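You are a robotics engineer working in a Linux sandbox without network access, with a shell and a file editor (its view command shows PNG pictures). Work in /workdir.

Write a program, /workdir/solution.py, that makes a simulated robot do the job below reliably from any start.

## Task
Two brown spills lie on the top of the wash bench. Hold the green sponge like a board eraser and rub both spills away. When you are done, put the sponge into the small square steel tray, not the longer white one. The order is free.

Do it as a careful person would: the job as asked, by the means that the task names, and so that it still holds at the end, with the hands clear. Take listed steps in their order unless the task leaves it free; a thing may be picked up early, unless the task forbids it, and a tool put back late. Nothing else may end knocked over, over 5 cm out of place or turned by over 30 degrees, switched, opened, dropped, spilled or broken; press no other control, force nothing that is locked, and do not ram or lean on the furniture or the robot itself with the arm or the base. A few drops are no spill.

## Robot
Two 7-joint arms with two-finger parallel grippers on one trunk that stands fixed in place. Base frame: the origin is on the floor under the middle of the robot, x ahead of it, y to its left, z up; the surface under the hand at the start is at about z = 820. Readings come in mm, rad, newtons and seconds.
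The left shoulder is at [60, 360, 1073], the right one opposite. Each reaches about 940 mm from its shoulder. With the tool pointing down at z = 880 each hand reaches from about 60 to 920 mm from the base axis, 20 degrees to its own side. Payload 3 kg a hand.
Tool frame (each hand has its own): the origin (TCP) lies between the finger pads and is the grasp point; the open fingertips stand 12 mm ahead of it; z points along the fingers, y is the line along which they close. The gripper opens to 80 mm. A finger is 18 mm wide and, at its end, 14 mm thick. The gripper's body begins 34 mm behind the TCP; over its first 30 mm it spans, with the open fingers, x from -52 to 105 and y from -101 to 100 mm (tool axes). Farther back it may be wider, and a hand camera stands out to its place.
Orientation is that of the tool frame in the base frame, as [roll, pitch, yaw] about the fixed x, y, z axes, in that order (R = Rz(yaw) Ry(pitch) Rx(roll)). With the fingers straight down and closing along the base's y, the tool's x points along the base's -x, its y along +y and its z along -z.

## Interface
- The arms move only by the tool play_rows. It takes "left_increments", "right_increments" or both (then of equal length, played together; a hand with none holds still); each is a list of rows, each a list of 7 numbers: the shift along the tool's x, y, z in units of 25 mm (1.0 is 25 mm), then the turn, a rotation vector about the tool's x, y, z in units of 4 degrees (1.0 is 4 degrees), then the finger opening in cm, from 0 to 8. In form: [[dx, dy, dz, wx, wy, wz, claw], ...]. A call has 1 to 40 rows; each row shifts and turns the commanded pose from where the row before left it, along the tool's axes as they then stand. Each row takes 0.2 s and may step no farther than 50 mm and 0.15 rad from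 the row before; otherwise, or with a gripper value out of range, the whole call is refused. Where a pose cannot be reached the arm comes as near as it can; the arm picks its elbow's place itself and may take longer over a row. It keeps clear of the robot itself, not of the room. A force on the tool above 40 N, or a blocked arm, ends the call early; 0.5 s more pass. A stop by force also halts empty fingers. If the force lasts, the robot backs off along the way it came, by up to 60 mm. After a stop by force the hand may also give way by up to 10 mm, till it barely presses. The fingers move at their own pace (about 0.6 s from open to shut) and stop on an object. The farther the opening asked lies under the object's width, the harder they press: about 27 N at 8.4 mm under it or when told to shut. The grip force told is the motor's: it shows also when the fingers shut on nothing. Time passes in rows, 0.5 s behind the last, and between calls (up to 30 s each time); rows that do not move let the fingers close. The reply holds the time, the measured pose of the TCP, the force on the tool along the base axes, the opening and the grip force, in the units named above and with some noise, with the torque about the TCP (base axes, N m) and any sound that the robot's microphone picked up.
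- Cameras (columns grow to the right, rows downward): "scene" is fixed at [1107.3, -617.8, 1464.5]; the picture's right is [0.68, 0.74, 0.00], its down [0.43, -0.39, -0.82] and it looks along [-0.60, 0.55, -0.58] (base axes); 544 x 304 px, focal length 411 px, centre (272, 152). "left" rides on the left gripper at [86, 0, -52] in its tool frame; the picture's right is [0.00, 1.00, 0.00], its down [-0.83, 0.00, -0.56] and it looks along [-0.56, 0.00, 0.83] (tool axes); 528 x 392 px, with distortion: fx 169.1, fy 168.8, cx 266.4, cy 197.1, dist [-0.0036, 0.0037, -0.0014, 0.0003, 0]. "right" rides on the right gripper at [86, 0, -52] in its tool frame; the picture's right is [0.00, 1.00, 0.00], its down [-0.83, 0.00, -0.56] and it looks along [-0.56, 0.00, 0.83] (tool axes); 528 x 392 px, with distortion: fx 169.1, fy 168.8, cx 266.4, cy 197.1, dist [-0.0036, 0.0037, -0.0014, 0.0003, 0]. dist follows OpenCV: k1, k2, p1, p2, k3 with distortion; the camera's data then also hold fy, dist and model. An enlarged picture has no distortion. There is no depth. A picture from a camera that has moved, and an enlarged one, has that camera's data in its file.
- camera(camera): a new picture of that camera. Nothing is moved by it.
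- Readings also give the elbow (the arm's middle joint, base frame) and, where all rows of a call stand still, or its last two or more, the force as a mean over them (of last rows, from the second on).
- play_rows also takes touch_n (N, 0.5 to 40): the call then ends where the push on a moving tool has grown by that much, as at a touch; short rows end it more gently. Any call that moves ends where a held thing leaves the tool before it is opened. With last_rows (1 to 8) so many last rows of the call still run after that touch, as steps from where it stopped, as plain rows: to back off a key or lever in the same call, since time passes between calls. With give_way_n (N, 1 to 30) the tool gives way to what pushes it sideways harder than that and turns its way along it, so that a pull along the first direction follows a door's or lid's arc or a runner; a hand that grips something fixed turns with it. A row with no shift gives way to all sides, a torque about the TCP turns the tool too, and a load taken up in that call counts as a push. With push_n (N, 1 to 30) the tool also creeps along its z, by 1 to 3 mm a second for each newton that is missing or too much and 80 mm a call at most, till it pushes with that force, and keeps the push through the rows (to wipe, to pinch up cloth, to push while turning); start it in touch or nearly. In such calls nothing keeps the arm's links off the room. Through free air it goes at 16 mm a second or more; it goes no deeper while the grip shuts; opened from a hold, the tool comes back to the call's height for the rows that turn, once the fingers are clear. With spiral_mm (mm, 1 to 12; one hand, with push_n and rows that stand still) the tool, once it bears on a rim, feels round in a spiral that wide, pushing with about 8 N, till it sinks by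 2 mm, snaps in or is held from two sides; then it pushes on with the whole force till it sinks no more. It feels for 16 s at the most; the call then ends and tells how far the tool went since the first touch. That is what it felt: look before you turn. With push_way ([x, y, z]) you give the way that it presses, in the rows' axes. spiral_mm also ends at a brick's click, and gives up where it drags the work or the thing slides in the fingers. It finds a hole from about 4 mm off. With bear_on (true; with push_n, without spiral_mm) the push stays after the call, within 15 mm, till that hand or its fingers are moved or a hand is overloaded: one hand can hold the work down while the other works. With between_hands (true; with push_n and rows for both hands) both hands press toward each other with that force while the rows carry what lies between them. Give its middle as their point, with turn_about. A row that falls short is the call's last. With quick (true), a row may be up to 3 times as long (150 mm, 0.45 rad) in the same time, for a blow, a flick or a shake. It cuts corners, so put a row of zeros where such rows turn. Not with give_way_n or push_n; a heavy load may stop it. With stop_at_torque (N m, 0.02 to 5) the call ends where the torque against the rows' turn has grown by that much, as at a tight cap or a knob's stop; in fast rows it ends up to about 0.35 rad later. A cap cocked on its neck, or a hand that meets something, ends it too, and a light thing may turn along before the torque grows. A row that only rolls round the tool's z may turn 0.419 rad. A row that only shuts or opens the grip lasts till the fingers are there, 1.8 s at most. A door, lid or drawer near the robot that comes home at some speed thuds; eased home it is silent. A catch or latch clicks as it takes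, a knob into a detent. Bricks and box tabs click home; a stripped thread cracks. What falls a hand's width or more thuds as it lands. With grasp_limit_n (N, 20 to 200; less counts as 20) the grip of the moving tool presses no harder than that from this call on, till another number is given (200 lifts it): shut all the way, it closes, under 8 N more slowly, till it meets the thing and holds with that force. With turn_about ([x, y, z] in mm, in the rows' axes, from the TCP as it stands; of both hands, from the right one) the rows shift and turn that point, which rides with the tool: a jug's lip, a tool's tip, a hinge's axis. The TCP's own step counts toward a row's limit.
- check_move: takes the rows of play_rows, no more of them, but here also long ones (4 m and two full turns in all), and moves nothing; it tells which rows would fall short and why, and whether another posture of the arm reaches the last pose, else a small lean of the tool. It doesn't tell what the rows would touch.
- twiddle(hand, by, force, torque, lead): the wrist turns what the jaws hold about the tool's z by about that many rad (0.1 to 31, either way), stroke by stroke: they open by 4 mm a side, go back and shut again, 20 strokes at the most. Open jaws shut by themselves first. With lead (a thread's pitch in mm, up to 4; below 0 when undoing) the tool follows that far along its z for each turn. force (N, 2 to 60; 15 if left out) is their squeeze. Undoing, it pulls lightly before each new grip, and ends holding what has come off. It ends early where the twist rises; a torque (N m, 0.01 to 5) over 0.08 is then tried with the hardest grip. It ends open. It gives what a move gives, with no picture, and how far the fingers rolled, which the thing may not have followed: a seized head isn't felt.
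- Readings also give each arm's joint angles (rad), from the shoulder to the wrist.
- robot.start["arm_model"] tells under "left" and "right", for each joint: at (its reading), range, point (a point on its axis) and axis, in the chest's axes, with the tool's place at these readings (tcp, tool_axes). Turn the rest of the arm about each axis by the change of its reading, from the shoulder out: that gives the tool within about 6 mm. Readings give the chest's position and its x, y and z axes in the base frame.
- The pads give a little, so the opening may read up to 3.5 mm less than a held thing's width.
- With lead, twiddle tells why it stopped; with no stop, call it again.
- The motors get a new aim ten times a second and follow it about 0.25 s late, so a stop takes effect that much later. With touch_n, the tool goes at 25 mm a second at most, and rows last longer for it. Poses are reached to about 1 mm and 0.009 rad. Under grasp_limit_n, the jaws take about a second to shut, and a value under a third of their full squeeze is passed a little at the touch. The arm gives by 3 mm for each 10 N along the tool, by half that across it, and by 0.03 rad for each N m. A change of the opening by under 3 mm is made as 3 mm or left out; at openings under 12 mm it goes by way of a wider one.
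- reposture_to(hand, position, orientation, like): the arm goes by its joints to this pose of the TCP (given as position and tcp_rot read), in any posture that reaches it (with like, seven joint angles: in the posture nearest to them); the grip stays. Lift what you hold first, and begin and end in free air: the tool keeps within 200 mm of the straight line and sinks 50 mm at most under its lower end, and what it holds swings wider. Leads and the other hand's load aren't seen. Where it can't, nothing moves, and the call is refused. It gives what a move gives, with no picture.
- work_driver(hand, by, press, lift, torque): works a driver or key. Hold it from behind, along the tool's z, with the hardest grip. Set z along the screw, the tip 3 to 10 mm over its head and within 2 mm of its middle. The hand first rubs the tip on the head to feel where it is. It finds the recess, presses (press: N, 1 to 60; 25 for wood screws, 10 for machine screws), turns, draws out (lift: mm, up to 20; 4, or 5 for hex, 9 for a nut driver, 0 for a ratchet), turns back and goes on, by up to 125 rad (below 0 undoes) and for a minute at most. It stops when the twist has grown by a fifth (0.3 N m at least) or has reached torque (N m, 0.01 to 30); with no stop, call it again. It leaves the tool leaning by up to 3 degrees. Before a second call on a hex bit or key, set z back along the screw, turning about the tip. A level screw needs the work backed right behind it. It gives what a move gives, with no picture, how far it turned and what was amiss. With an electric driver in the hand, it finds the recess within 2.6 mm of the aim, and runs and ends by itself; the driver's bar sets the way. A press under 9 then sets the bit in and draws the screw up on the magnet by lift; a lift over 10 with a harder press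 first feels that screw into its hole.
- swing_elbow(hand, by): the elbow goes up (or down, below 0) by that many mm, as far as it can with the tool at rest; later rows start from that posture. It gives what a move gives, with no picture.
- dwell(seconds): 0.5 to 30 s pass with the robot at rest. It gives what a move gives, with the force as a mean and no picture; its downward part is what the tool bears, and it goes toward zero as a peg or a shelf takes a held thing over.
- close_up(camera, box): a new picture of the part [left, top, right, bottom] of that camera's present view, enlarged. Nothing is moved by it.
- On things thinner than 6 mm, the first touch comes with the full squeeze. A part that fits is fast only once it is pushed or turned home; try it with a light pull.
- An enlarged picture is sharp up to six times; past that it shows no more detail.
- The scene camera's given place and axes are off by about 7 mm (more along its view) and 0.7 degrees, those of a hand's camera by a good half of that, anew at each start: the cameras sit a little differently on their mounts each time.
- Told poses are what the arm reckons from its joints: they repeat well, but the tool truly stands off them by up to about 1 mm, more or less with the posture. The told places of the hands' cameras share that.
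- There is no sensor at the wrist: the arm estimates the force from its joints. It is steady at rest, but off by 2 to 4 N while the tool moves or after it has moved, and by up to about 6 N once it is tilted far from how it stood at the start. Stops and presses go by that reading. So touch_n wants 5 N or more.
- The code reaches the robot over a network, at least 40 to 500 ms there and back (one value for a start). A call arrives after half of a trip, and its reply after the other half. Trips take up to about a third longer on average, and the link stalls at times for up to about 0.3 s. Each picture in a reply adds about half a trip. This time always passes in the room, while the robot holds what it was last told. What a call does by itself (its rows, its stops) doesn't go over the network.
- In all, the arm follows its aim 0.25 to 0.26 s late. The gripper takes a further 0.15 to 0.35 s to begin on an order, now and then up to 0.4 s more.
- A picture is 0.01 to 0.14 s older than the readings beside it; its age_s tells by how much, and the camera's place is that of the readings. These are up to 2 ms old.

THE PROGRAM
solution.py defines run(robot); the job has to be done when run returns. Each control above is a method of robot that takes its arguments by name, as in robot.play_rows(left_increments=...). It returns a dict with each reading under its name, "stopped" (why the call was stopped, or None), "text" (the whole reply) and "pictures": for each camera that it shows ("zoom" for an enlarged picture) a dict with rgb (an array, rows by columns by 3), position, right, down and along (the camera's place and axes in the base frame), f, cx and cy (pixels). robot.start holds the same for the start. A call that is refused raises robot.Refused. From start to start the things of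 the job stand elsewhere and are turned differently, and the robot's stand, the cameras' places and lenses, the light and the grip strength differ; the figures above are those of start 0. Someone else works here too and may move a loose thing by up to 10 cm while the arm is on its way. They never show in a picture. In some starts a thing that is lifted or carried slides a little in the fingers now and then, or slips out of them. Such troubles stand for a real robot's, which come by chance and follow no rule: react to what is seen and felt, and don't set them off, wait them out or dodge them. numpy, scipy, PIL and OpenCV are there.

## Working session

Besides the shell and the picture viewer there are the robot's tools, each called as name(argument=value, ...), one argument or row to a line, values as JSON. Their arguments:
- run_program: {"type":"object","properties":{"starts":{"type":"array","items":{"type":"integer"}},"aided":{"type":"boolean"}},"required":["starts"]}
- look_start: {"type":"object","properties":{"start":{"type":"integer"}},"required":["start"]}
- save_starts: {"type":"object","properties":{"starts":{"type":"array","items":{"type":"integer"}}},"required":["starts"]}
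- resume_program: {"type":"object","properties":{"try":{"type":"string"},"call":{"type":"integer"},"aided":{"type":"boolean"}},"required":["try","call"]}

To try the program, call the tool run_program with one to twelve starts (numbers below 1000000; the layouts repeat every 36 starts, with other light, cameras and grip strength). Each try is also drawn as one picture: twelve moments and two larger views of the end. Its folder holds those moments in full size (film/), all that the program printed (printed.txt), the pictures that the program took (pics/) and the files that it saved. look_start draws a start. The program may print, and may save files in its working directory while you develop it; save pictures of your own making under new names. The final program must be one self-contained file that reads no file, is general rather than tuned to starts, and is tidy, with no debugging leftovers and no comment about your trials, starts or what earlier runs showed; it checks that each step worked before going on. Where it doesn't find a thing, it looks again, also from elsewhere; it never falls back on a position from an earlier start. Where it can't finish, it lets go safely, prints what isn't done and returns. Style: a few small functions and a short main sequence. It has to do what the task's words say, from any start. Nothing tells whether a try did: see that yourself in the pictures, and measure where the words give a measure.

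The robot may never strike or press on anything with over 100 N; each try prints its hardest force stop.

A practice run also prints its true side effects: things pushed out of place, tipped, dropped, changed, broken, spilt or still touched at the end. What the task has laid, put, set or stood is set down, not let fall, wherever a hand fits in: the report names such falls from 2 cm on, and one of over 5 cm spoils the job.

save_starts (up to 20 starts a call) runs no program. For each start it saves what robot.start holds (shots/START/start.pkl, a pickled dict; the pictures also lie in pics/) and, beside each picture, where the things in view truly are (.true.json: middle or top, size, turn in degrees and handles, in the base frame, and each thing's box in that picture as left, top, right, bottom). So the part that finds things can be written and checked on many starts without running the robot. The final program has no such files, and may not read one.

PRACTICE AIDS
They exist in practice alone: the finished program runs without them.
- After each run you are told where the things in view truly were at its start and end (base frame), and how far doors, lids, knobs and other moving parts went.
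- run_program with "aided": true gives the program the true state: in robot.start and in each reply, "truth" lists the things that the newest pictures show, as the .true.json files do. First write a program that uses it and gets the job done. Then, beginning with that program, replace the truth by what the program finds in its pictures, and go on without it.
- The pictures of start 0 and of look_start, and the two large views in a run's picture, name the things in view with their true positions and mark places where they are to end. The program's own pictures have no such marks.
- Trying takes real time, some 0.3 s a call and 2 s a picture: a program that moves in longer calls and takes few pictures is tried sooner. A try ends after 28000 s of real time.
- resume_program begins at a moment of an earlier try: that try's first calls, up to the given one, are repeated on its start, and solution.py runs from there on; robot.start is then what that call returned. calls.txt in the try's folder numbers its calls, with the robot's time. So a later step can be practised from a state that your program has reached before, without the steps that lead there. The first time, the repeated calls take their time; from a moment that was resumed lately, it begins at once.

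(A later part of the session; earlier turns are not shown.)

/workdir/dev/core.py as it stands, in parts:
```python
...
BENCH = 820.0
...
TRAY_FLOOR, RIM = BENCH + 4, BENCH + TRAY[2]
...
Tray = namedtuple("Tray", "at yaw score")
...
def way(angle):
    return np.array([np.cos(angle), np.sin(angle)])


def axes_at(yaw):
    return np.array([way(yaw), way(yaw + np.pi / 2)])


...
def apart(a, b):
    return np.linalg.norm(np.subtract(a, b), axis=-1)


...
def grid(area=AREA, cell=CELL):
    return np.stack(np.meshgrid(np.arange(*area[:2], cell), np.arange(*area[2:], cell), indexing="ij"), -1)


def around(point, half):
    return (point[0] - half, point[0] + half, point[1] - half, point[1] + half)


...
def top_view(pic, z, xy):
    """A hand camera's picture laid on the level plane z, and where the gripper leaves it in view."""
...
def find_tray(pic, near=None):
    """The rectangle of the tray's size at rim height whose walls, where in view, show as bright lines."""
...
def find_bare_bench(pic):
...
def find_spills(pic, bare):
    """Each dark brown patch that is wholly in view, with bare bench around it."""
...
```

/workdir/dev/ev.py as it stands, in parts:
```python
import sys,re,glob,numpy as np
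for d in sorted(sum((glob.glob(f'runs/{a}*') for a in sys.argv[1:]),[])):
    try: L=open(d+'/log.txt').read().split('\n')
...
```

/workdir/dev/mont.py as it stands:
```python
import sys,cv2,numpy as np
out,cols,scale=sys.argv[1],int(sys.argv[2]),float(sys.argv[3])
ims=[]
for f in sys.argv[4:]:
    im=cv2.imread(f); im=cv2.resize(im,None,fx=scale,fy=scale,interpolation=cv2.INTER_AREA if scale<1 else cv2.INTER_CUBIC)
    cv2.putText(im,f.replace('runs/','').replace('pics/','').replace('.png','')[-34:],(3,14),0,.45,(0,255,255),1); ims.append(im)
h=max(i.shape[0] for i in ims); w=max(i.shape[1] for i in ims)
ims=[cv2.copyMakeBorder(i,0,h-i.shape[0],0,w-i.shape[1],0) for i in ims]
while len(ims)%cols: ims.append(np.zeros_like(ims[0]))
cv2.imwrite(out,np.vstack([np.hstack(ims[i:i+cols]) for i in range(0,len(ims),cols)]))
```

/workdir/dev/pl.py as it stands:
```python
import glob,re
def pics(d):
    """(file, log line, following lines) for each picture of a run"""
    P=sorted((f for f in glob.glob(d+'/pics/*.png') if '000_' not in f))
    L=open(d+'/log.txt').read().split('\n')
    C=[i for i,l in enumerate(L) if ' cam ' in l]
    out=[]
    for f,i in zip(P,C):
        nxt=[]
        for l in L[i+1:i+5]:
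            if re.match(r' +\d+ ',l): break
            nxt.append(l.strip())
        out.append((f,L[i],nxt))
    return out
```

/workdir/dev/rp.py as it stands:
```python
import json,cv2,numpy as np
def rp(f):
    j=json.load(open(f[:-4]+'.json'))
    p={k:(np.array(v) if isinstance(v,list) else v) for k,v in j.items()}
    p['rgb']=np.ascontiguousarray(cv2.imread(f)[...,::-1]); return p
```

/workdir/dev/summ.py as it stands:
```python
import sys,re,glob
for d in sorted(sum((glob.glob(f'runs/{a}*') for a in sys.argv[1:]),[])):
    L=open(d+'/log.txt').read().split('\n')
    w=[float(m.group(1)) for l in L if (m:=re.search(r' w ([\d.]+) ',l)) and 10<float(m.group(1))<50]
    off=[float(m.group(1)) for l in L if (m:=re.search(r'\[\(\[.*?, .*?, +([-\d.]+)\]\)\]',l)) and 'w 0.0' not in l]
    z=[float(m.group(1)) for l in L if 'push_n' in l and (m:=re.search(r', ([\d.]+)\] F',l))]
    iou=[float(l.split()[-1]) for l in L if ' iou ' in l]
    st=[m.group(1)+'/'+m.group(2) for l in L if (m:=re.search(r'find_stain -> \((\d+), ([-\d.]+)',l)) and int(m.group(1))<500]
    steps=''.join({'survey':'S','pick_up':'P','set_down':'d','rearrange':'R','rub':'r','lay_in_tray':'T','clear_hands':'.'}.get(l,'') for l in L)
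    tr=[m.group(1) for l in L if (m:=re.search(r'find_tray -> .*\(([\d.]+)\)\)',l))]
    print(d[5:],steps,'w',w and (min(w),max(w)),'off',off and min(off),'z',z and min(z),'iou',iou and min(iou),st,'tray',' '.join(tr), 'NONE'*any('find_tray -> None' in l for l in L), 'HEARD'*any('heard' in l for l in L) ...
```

run_program(
  starts=[116,84,85,86,95,96,99,100],
  aided=true,
)

```text
start 116: the program ran to its end; ended at 327 s after 117 calls; force stops 0; side effects: none; picture: runs/025_start116/film.png
truly, at the start (base frame, mm): sponge middle [885.0, -119.0, 836.0]; drip tray middle [779.0, -424.0, 845.0], turned 14.0 degrees; ultrasonic bath start button middle [733.0, 520.0, 850.0], slid to -0.0 (shut 0.0, open 5.0); ultrasonic bath lid middle [839.0, 600.0, 1003.0], turned to -0.0 degrees (shut 0.0, open 100.0)
truly, at the end (base frame, mm): sponge middle [783.0, -423.0, 840.0]; drip tray middle [779.0, -424.0, 845.0], turned 14.0 degrees
truly, parts that move: ultrasonic bath start button slides from 0 (shut) to 5 (open) mm: -0 at the start, -0 to -0 on the way, -0 at the end; ultrasonic bath lid turns from 0 (shut) to 100 (open) degrees: -0 at the start, -0 to -0 on the way, -0 at the end
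Setback in rubbing away the spill at [696. 252.]: the sponge is not where it was seen
Both spills are rubbed away and the sponge lies in the steel tray.

start 84: the program ran to its end; ended at 228 s after 75 calls; force stops 0; side effects: none; picture: runs/025_start84/film.png
truly, at the start (base frame, mm): sponge middle [667.0, -65.0, 836.0]; drip tray middle [853.0, -432.0, 845.0], turned 53.0 degrees; ultrasonic bath start button middle [733.0, 520.0, 850.0], slid to -0.0 (shut 0.0, open 5.0)
truly, at the end (base frame, mm): sponge middle [843.0, -434.0, 840.0]; drip tray middle [853.0, -432.0, 845.0], turned 53.0 degrees
truly, parts that move: ultrasonic bath start button slides from 0 (shut) to 5 (open) mm: -0 at the start, -0 to -0 on the way, -0 at the end; ultrasonic bath lid turns from 0 (shut) to 100 (open) degrees: -0 at the start, -0 to -0 on the way, -0 at the end
Both spills are rubbed away and the sponge lies in the steel tray.

start 85: the program ran to its end; ended at 287 s after 103 calls; force stops 0; side effects: none; picture: runs/025_start85/film.png
truly, at the start (base frame, mm): sponge middle [565.0, -94.0, 836.0]; drip tray middle [597.0, -573.0, 845.0], turned 53.0 degrees; smeared pump casing middle [850.0, -405.0, 904.0], turned 0.0 degrees
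truly, at the end (base frame, mm): sponge middle [598.0, -574.0, 840.0]; drip tray middle [597.0, -573.0, 845.0], turned 53.0 degrees; ultrasonic bath start button middle [733.0, 470.0, 850.0], slid to -0.0 (shut 0.0, open 5.0)
truly, parts that move: ultrasonic bath start button slides from 0 (shut) to 5 (open) mm: -0 at the start, -0 to -0 on the way, -0 at the end; ultrasonic bath lid turns from 0 (shut) to 100 (open) degrees: -0 at the start, -0 to -0 on the way, -0 at the end
Setback in rubbing away the spill at [698. 195.]: the sponge is not where it was seen
Setback in putting the sponge into the steel tray: the steel tray is not where it was seen
Both spills are rubbed away and the sponge lies in the steel tray.

start 86: the program ran to its end; ended at 263 s after 94 calls; force stops 0; side effects: none; picture: runs/025_start86/film.png
truly, at the start (base frame, mm): sponge middle [564.0, -188.0, 836.0]; drip tray middle [551.0, -363.0, 845.0], turned 49.0 degrees; smeared pump casing middle [800.0, -260.0, 904.0], turned 0.0 degrees
truly, at the end (base frame, mm): sponge middle [553.0, -363.0, 840.0]; drip tray middle [551.0, -363.0, 845.0], turned 49.0 degrees; ultrasonic bath start button middle [683.0, 570.0, 850.0], slid to -0.0 (shut 0.0, open 5.0)
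truly, parts that move: ultrasonic bath lid turns from 0 (shut) to 100 (open) degrees: -0 at the start, -0 to -0 on the way, -0 at the end; ultrasonic bath start button slides from 0 (shut) to 5 (open) mm: -0 at the start, -0 to -0 on the way, -0 at the end
Setback in putting the sponge into the steel tray: the steel tray is not where it was seen
Both spills are rubbed away and the sponge lies in the steel tray.

start 95: the program ran to its end; ended at 237 s after 76 calls; force stops 0; side effects: none; picture: runs/025_start95/film.png
truly, at the start (base frame, mm): sponge middle [505.0, -136.0, 836.0]; drip tray middle [517.0, -461.0, 845.0], turned -36.0 degrees; smeared pump casing middle [750.0, -359.0, 904.0], turned 0.0 degrees
truly, at the end (base frame, mm): sponge middle [532.0, -456.0, 840.0]; drip tray middle [521.0, -457.0, 845.0], turned -36.0 degrees; ultrasonic bath lid middle [739.0, 600.0, 1003.0], turned to -0.0 degrees (shut 0.0, open 100.0); ultrasonic bath start button middle [633.0, 520.0, 850.0], slid to -0.0 (shut 0.0, open 5.0); smeared pump casing middle [750.0, -359.0, 904.0], turned 0.0 degrees
truly, parts that move: ultrasonic bath lid turns from 0 (shut) to 100 (open) degrees: -0 at the start, -0 to -0 on the way, -0 at the end; ultrasonic bath start button slides from 0 (shut) to 5 (open) mm: -0 at the start, -0 to -0 on the way, -0 at the end
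Both spills are rubbed away and the sponge lies in the steel tray.

start 96: the program ran to its end; ended at 266 s after 89 calls; force stops 0; side effects: none; picture: runs/025_start96/film.png
truly, at the start (base frame, mm): sponge middle [700.0, -134.0, 836.0]; drip tray middle [849.0, -436.0, 845.0], turned 105.0 degrees
truly, at the end (base frame, mm): sponge middle [839.0, -436.0, 840.0]; drip tray middle [849.0, -436.0, 845.0], turned 105.0 degrees
truly, parts that move: ultrasonic bath start button slides from 0 (shut) to 5 (open) mm: -0 at the start, -0 to -0 on the way, -0 at the end; ultrasonic bath lid turns from 0 (shut) to 100 (open) degrees: -0 at the start, -0 to -0 on the way, -0 at the end
Both spills are rubbed away and the sponge lies in the steel tray.

start 99: the program ran to its end; ended at 356 s after 141 calls; force stops 0; side effects: none; picture: runs/025_start99/film.png
truly, at the start (base frame, mm): sponge middle [611.0, -276.0, 836.0]; drip tray middle [839.0, -485.0, 845.0], turned -33.0 degrees
truly, at the end (base frame, mm): sponge middle [834.0, -485.0, 840.0]; drip tray middle [839.0, -485.0, 845.0], turned -33.0 degrees; ultrasonic bath start button middle [733.0, 470.0, 850.0], slid to -0.0 (shut 0.0, open 5.0)
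truly, parts that move: ultrasonic bath start button slides from 0 (shut) to 5 (open) mm: -0 at the start, -0 to -0 on the way, -0 at the end; ultrasonic bath lid turns from 0 (shut) to 100 (open) degrees: -0 at the start, -0 to -0 on the way, -0 at the end
Setback in rubbing away the spill at [694. 200.]: the sponge has slid up between the fingers
Setback in rubbing away the spill at [714.  22.]: the sponge has slid up between the fingers
Both spills are rubbed away and the sponge lies in the steel tray.

start 100: the program ran to its end; ended at 249 s after 75 calls; force stops 0; side effects: none; picture: runs/025_start100/film.png
truly, at the start (base frame, mm): sponge middle [553.0, -89.0, 836.0]; drip tray middle [536.0, -406.0, 845.0], turned -87.0 degrees; smeared pump casing middle [750.0, -275.0, 904.0], turned 0.0 degrees; measuring jug middle [870.0, -455.0, 892.0], turned -90.0 degrees
truly, at the end (base frame, mm): sponge middle [539.0, -408.0, 840.0]; drip tray middle [536.0, -406.0, 845.0], turned -87.0 degrees; ultrasonic bath lid middle [739.0, 600.0, 1003.0], turned to -0.0 degrees (shut 0.0, open 100.0); ultrasonic bath start button middle [633.0, 520.0, 850.0], slid to -0.0 (shut 0.0, open 5.0); smeared pump casing middle [750.0, -275.0, 904.0], turned 0.0 degrees
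truly, parts that move: ultrasonic bath lid turns from 0 (shut) to 100 (open) degrees: -0 at the start, -0 to -0 on the way, -0 at the end; ultrasonic bath start button slides from 0 (shut) to 5 (open) mm: -0 at the start, -0 to -0 on the way, -0 at the end
Both spills are rubbed away and the sponge lies in the steel tray.
```

```bash
cd /workdir; python3 dev/summ.py 025 | cut -c1-200; for d in 116 85; do echo == $d; grep -B7 '!! pick' runs/025_start$d/log.txt | cut -c1-140; done; for d in 85 86 95; do echo == $d; grep -A16 'FAKE tray' runs/025_start$d/log.txt | cut -c1-140; done; grep -A7 rearrange runs/025_start116/log.txt | cut -c1-140
```

```text
025_start100 SPrrdSPT. w (22.1, 23.0) off -13.0 z 838.2 iou 0.94 ['0/0.028', '0/0.02'] tray 4.21 4.12 1.29 2.45 4.3  
025_start116 SRSPRSPdSPrrdSPT. w (23.7, 25.4) off -12.0 z 837.7 iou 0.94 ['0/0.026', '0/0.025'] tray 2.79 2.63 2.72 3.08 2.96 2.14 2.28 4.3  
025_start84 SPrrdSPT. w (21.7, 23.2) off -11.0 z 837.9 iou 0.86 ['0/0.024', '0/0.028'] tray 2.96 3.13 0.71 2.37 4.08  
025_start85 SPSPrrdSPTdSPT. w (21.3, 22.0) off -10.0 z 837.5 iou 0.84 ['0/0.028', '0/0.007'] tray 3.46 3.43 3.31 3.75 2.6 4.32 NONE 
025_start86 SPrrdSPTdSPT. w (20.9, 21.6) off -12.0 z 837.2 iou 0.83 ['0/0.029', '0/0.018'] tray 3.62 3.61 3.41 1.67 4.22 NONE 
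025_start95 SPrrdSPT. w (21.3, 22.7) off -12.0 z 839.0 iou 0.85 ['0/0.023', '0/0.017'] tray 3.55 3.55 1.89 1.91 4.03  
025_start96 SRSPrrdSPT. w (21.8, 22.3) off -11.0 z 838.8 iou 0.86 ['0/0.026', '0/0.02'] tray 2.4 2.51 2.51 1.41 2.18 4.08  
025_start99 SPdSPrdSPrrdSPrdSPT. w (22.1, 23.8) off -11.0 z 834.6 iou 0.92 ['0/0.024', '0/0.024', '0/0.016', '0/0.016'] tray 2.57 2.65 2.59 2.72 2.63 0.74 1.86 3.74  
== 116
== 85
       find_tray -> (([ 596., -563.]), 51, (3.46))
pick_up
   5 r 8  t 9.3 [449.5, -400.5, 1179.4] F [0.6, 0.8, -0.2] w 80.1 0.1   
FAKE sponge [623.63 -24.01]
   6 l 18  t 13.6 [624.0, -23.7, 900.1] F [0.9, 0.7, 0.7] w 80.1 0.0   
   7 cam left [('S', [565.0, -94.0, 836.0], 852.0), ('T', [597.0, -573.0, 845.0], 53.0)]
       find_sponge -> (([559., -90.]), 197, 32.0, (10.0), (27.0))
   !! pick_up the sponge is not where it was seen
== 85
FAKE tray [ 534.85 -588.5 ]
lay_in_tray
   74 r 27  t 222.6 [533.7, -588.2, 950.5] F [1.8, 1.4, -1.1] w 21.3 21.3 [([  3.,  -2., -10.])]  
   75 cam right [('S', [537.0, -590.0, 940.0], 960.0), ('T', [597.0, -573.0, 845.0], 53.0)]
       iou 0.84
       find_tray -> None
   !! lay_in_tray the steel tray is not where it was seen
set_down
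   76 r 24  t 228.5 [649.2, -88.0, 950.9] F [0.7, 0.6, 1.0] w 21.3 21.9 [([  3.,   0., -10.])]  
   77 r 29 {'touch_n': 6.0} t 235.2 [649.8, -88.0, 843.4] F [1.1, 1.1, 3.8] w 21.3 21.9 [([ 3.,  0., -6.])] stopped in row 29 (right hand): 
   78 r 2  t 237.0 [649.0, -88.1, 842.3] F [1.0, 0.2, 0.8] w 70.0 0.1   
   79 r 7  t 239.1 [648.7, -88.4, 902.4] F [1.8, 0.0, -0.6] w 70.0 0.1   
survey
   80 r 12  t 242.1 [589.3, -264.0, 1180.5] F [0.7, 0.7, 0.8] w 70.0 0.0   
   81 r 2  t 243.4 [589.5, -263.7, 1180.2] F [1.0, 0.7, 0.7] w 80.1 0.1   
   82 cam right [('S', [653.0, -88.0, 836.0], 852.0), ('T', [597.0, -573.0, 845.0], 53.0)]
   83 l 8  t 246.6 [589.7, 264.9, 1179.7] F [1.7, -0.6, -1.4] w 79.4 0.0   
== 86
FAKE tray [ 561.85 -328.33]
lay_in_tray
   64 r 19  t 203.5 [561.2, -328.6, 949.5] F [0.7, 0.5, -0.7] w 20.9 21.3 [([ -1.,   2., -12.])]  
   65 cam right [('S', [560.0, -327.0, 937.0], 958.0), ('T', [551.0, -363.0, 845.0], 49.0)]
       iou 0.83
       find_tray -> None
   !! lay_in_tray the steel tray is not where it was seen
set_down
   66 r 12  t 206.9 [575.5, -101.8, 949.9] F [0.0, -0.7, -0.4] w 20.9 21.8 [([ -2.,  -0., -12.])]  
   67 r 29 {'touch_n': 6.0} t 213.3 [574.2, -102.3, 846.3] F [1.6, -1.0, 2.3] w 20.9 22.7 [([-2., -1., -8.])] stopped in row 29 (right hand)
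   68 r 2  t 215.1 [573.1, -102.4, 846.0] F [0.4, -0.8, 0.0] w 69.8 0.1   
   69 r 7  t 217.1 [573.2, -102.3, 905.7] F [1.3, -0.5, -1.2] w 69.8 0.1   
survey
   70 r 12  t 220.1 [590.9, -267.2, 1178.8] F [1.0, -0.5, -0.1] w 69.8 0.0   
   71 r 1  t 220.9 [590.7, -264.5, 1180.4] F [0.6, 0.1, -0.4] w 69.8 0.0   
   72 r 2  t 222.2 [590.7, -264.5, 1180.4] F [0.6, 0.0, -0.6] w 79.9 0.1   
   73 cam right [('S', [571.0, -103.0, 836.0], 852.0), ('T', [551.0, -363.0, 845.0], 49.0)]
== 95
FAKE tray [ 489.79 -490.14]
lay_in_tray
   64 r 26  t 213.6 [490.1, -491.1, 947.6] F [-0.5, 1.4, -0.3] w 22.1 19.9 [([ -0.,   1., -11.])]  
   65 r 1  t 214.5 [490.2, -489.1, 950.1] F [0.5, 0.4, 0.2] w 22.1 20.3 [([  1.,   1., -11.])]  
   66 cam right [('S', [490.0, -489.0, 939.0], 958.0), ('T', [517.0, -461.0, 845.0], -36.0)]
       iou 0.85
       find_tray -> (([ 526., -466.]), -36, (1.89))
   67 r 14  t 218.4 [525.6, -466.5, 950.3] F [-0.8, 1.1, 2.5] w 22.1 19.7 [([ -1.,   0., -11.])]  
   68 cam right [('S', [525.0, -466.0, 939.0], 958.0), ('T', [517.0, -461.0, 845.0], -36.0)]
       iou 0.89
       find_tray -> (([ 531., -458.]), -36, (1.91))
   69 r 1  t 219.8 [530.7, -457.4, 949.7] F [-0.4, 0.5, 0.7] w 22.1 20.4 [([ -1.,   0., -11.])]  
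   70 r 28 {'touch_n': 6.0} t 226.1 [531.0, -457.7, 849.1] F [0.6, -0.3, 4.1] w 22.4 20.3 [([-1.,  1., -8.])] stopped in row 28 (right hand)
   71 r 2  t 227.8 [530.8, -457.6, 848.7] F [1.2, 0.0, 2.8] w 69.7 0.1   
   72 r 7  t 229.9 [530.0, -458.0, 909.3] F [0.4, 0.6, 0.6] w 69.7 0.0   
   73 r 9  t 232.4 [560.9, -457.0, 1039.7] F [-1.0, 0.4, 3.7] w 69.7 0.0   
   74 r 2  t 233.8 [560.8, -457.1, 1039.6] F [-0.9, 0.3, 3.7] w 79.7 0.1   
rearrange
   5 l 8  t 8.3 [449.7, 398.9, 1179.8] F [-1.8, 1.9, 1.3] w 80.0 0.0   
   6 r 2  t 10.6 [590.2, -265.3, 1179.8] F [-0.4, 0.0, 0.3] w 0.0 14.3 [([ 295.,  146., -344.])]  
   7 r 16  t 14.4 [889.8, -112.1, 900.2] F [-1.1, -1.7, -0.8] w 0.0 14.6 [([ -5.,  -7., -64.])]  
   8 r 13 {'touch_n': 6.0} t 17.8 [891.3, -113.5, 862.2] F [0.4, -0.1, 3.7] w 0.0 14.3 [([ -6.,  -6., -26.])] stopped in row 13 (right hand)
   9 r 12  t 20.8 [778.6, -148.8, 862.0] F [0.9, 1.4, 4.3] w 0.0 13.8 [([ -3.,  -4., -26.])]  
survey
   10 r 15  t 24.5 [591.5, -263.8, 1179.7] F [-0.7, 1.1, -0.6] w 0.0 14.8 [([ 182.,  111., -344.])]  
--
rearrange
   16 r 2  t 34.8 [591.8, -264.6, 1179.3] F [-0.8, -1.2, -0.9] w 0.0 17.4 [([ 182.,  112., -343.])]  
   17 r 14  t 38.4 [853.5, -139.6, 899.6] F [0.3, -1.0, 1.3] w 0.0 17.3 [([-80., -13., -64.])]  
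   18 r 13 {'touch_n': 6.0} t 41.7 [854.7, -139.3, 851.5] F [0.0, 1.2, 2.7] w 0.0 18.1 [([-81., -14., -16.])]  
   !! rearrange the sponge is not where it was seen
survey
   19 r 15  t 45.5 [589.9, -266.0, 1179.4] F [0.0, 0.4, -0.6] w 0.0 17.3 [([ 184.,  113., -343.])]  
   20 r 2  t 47.2 [589.8, -265.4, 1180.0] F [1.2, -1.1, 1.9] w 80.0 0.0   
   21 cam right [('S', [774.0, -153.0, 836.0], 852.0), ('T', [779.0, -424.0, 845.0], 14.0)]
   22 l 8  t 49.9 [590.4, 264.7, 1179.8] F [-1.7, 0.6, 1.6] w 80.0 0.1   
   23 cam left [('S', [774.0, -153.0, 836.0], 852.0), ('T', [779.0, -424.0, 845.0], 14.0)]
       find_sponge -> (([ 774., -151.]), 83, 32.0, (0.6), (-1.9))
```

```bash
cd /workdir; cat > dev/t13.py <<'E'
import sys,re; sys.path.insert(0,'dev')
from pl import *; from rp import *
from core import *
ims=[]
for a in sys.argv[1:]:
    d,call=a.split(':'); shift=0
    for f,l,n in pics('runs/'+d):
        p=rp(f)
        sh=[re.search(r'find_sponge.*\(([-\d.]+)\)\)$',x) for x in n]
        if 'right' in f and 930<p['position'][2]<960 and sh and sh[0]: shift+=float(sh[0].group(1))
        if l.split()[0]!=call: continue
        m=re.search(r"'T', \[([-\d.]+), ([-\d.]+), ([-\d.]+)\], ([-\d.]+)",l); t=np.array([float(m.group(1)),float(m.group(2))]); yaw=np.radians(float(m.group(4)))
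        p['position']=p['position']+shift*p['along']; print(a,shift)
        area=around(t,130); im=np.ascontiguousarray(top_view(p,RIM,grid(area,0.5))[0].astype(np.uint8)[...,::-1])
        e=find_tray(p,Tray(t,yaw,0))
        for at,y,c in ((t,yaw,(0,0,255)),)+(((e.at,e.yaw,(255,0,0)),) if e else ()):
            q=at+np.array([[-1,-1],[1,-1],[1,1],[-1,1]])*[78,68]@axes_at(y)
            cv2.polylines(im,[np.rint((q-area[::2])/0.5)[:,::-1].astype(np.int32)],True,c,1)
        ims.append(im)
while len(ims)%3: ims.append(ims[0]*0)
cv2.imwrite('dev/m.png',np.vstack([np.hstack(ims[i:i+3]) for i in range(0,len(ims),3)]))
E
python3 dev/t13.py 025_start95:66 025_start95:68 025_start86:65 025_start85:75 023_start66:64 024_start78:103
```

```text
025_start95:66 2.4
025_start95:68 2.4
025_start86:65 1.8
025_start85:75 -8.4
023_start66:64 13.1
024_start78:103 9.1
```

View /workdir/dev/m.png

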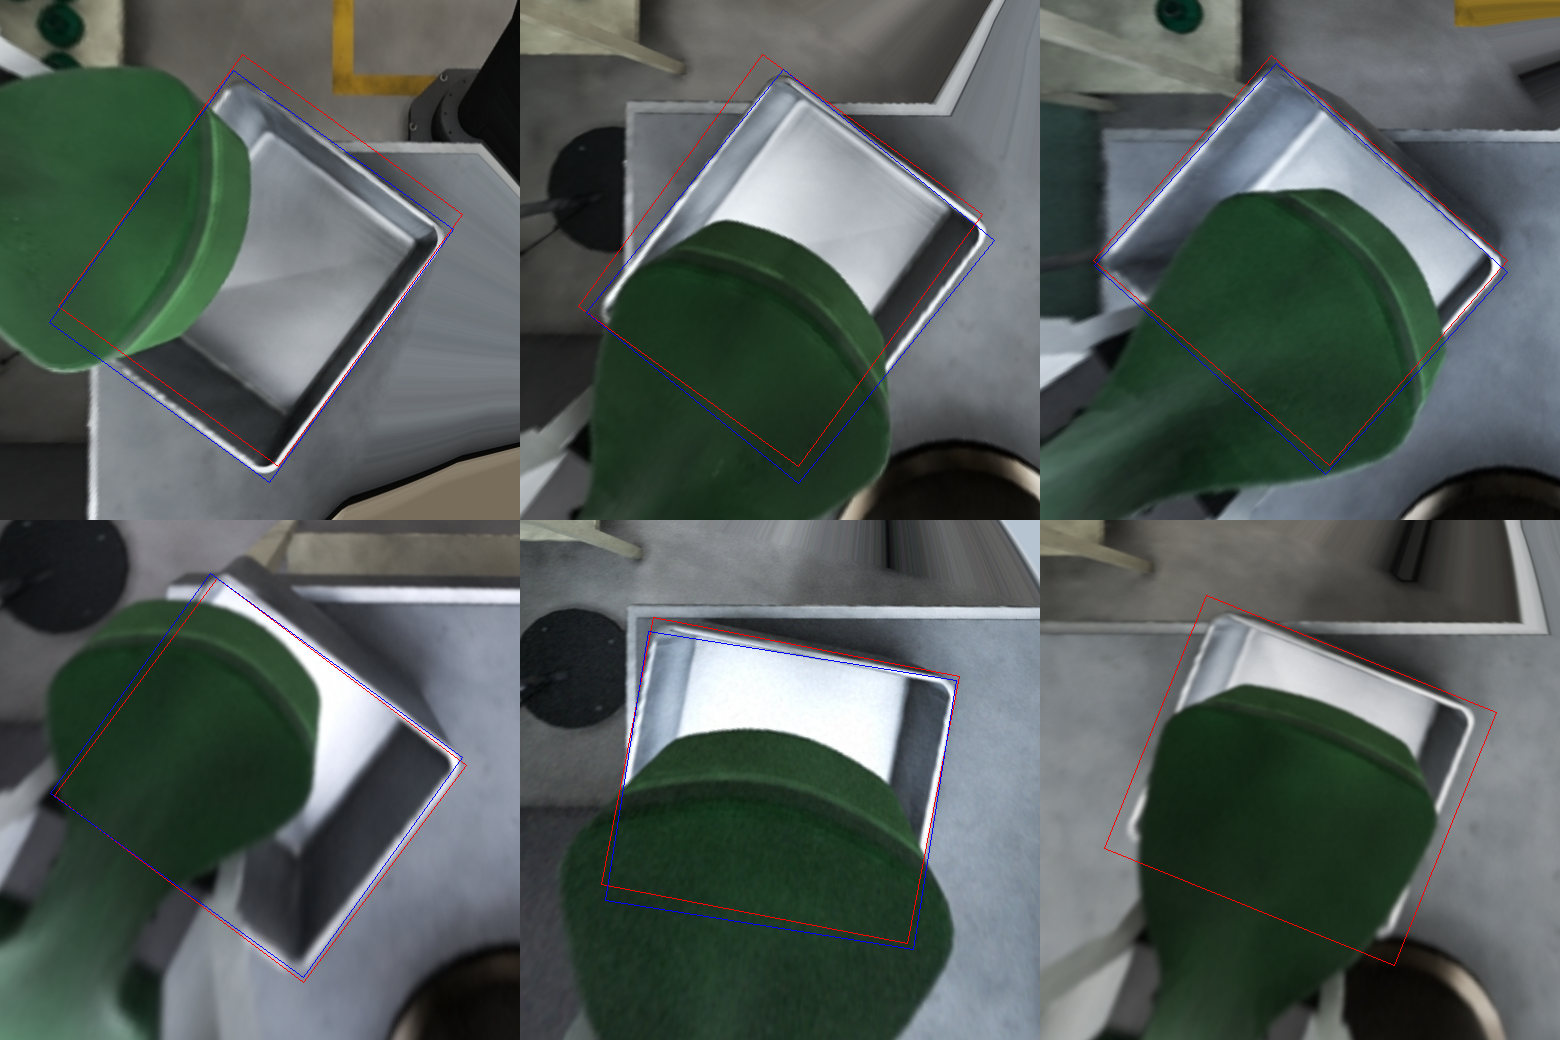

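```bash
cd /workdir; cat > dev/t14.py <<'E'
import sys,re,glob,pickle; sys.path.insert(0,'dev')
from pl import *; from rp import *
from core import *
rows=[]
for d in sorted(glob.glob('runs/01[12]_start*')+glob.glob('runs/02[3-9]_start*')):
    try: P=pics(d)
    except: continue
    done=set()
    for f,l,n in P:
        side='left' if 'left' in f else 'right'
        p=rp(f)
        m=re.search(r"'S', \[([-\d.]+), ([-\d.]+), ([-\d.]+)\]",l)
        e=[re.search(r'find_sponge -> \(\(\[ *([-\d.]+), *([-\d.]+)\]\), [-\d]+, 32.0, \(([\d.]+)\), \(([-\d.]+)\)',x) for x in n]
        if m and e and e[0] and 945<p['position'][2]<958 and float(e[0].group(3))<2 and side not in done:
            yaw=np.arctan2(p['along'][1],p['along'][0]); t=np.array([float(m.group(1)),float(m.group(2))])
            if apart(t,p['position'][:2]+86*way(yaw))>20: continue
            done.add(side)
            err=axes_at(yaw)@(np.array([float(e[0].group(1)),float(e[0].group(2))])-t)
            rows.append((f,side,*err,float(e[0].group(4))))
A=np.array([r[2:] for r in rows]); print(len(A),A.mean(0),A.std(0)); print(np.sort(A[:,1]).round()); print(np.sort(A[:,0]).round())
pickle.dump(rows,open('dev/hovererr.pkl','wb'))
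rows.sort(key=lambda r:r[3]); print(' '.join(r[0] for r in rows[:3]+rows[-3:]),file=open('dev/fs.txt','w'))
E
python3 dev/t14.py;  python3 dev/mont.py dev/m.png 3 1 $(cat dev/fs.txt)
```

```text
84 [-1.10012298 -0.519973    2.21666667] [3.04258553 2.75380816 5.57006953]
[-7. -7. -6. -6. -5. -4. -4. -4. -4. -4. -3. -3. -3. -3. -3. -3. -3. -3.
 -3. -3. -2. -2. -2. -2. -2. -2. -2. -2. -2. -2. -2. -2. -2. -1. -1. -1.
 -1. -1. -1. -1. -1. -1. -1. -1. -0. -0. -0.  0.  0.  0.  1.  1.  1.  1.
  1.  1.  1.  1.  1.  1.  1.  1.  1.  1.  1.  1.  1.  2.  2.  2.  2.  3.
  3.  3.  3.  3.  3.  3.  4.  4.  4.  4.  5.  8.]
[-10.  -9.  -7.  -6.  -6.  -6.  -6.  -5.  -5.  -5.  -4.  -4.  -4.  -4.
  -4.  -4.  -4.  -3.  -3.  -3.  -3.  -3.  -3.  -3.  -3.  -3.  -3.  -2.
  -2.  -2.  -2.  -2.  -2.  -2.  -2.  -1.  -1.  -1.  -1.  -1.  -1.  -1.
  -1.  -1.  -1.  -1.  -1.  -0.  -0.  -0.  -0.   0.   0.   0.   0.   0.
   0.   1.   1.   1.   1.   1.   1.   1.   1.   1.   1.   1.   2.   2.
   2.   2.   2.   2.   2.   2.   2.   3.   3.   3.   4.   4.   5.   8.]
```

View /workdir/dev/m.png

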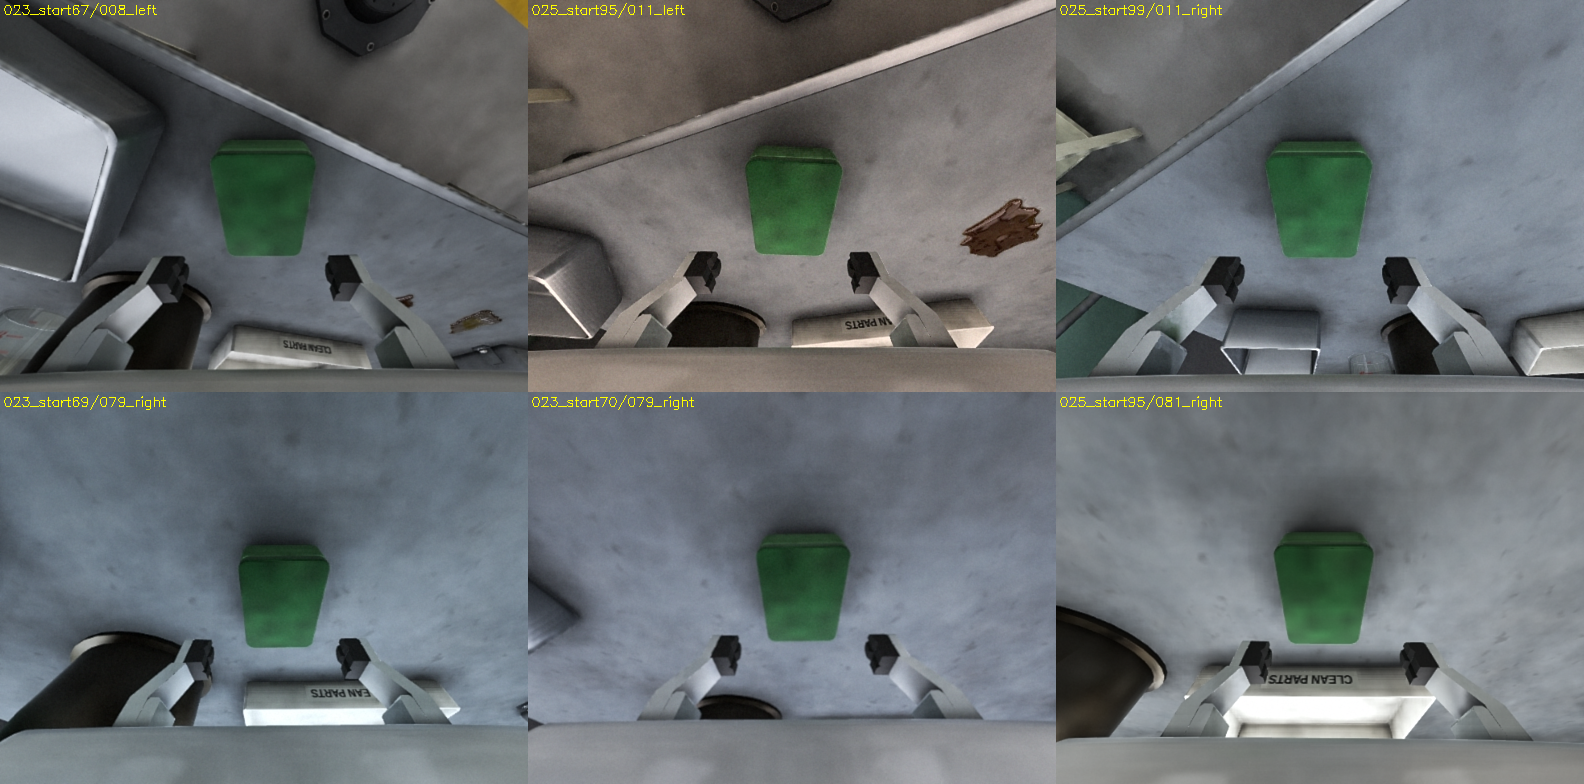

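```bash
cd /workdir; cat > dev/resid.py <<'E'
"""before / after top views of both spills, plus stretched chroma, one row per run"""
import sys,glob; sys.path.insert(0,'dev')
from rp import *
from core import *
rows=[]
for d in sorted(sum((glob.glob(f'runs/{a}') for a in sys.argv[1:]),[])):
    F=[f for f in sorted(glob.glob(d+'/pics/*_left.png')) if '000_' not in f]
    P=[p for p in map(rp,F) if p['position'][2]>1150]
    a,b=P[0],P[-1]
    S=find_spills(a,find_bare_bench(a))
    m=np.mean([s.middle for s in S],0); xy=grid((m[0]-75,m[0]+75,m[1]-165,m[1]+165),1.25)
    A,B=(top_view(p,BENCH,xy)[0] for p in (a,b))
    c=np.log(cv2.GaussianBlur(B,(0,0),2.5)+8); w=c[...,0]-c[...,2]; w-=np.median(w)
    W=np.repeat(np.clip(128+w*1500,0,255)[...,None],3,-1)
    peak=max(np.percentile(w[apart(xy,s.middle)<45],99) for s in S)
    im=np.ascontiguousarray(np.hstack([A,B,W])[...,::-1].astype(np.uint8))
    cv2.putText(im,f'{d[5:]} n={len(S)} peak {peak:.3f}',(3,12),0,0.42,(0,255,255),1); rows.append(im)
if len(rows)%2: rows.append(rows[0]*0)
cv2.imwrite('dev/m.png',np.vstack([np.hstack(rows[i:i+2]) for i in range(0,len(rows),2)]))
E
python3 dev/resid.py '023*' '025*'
```

```text
(no output)
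```

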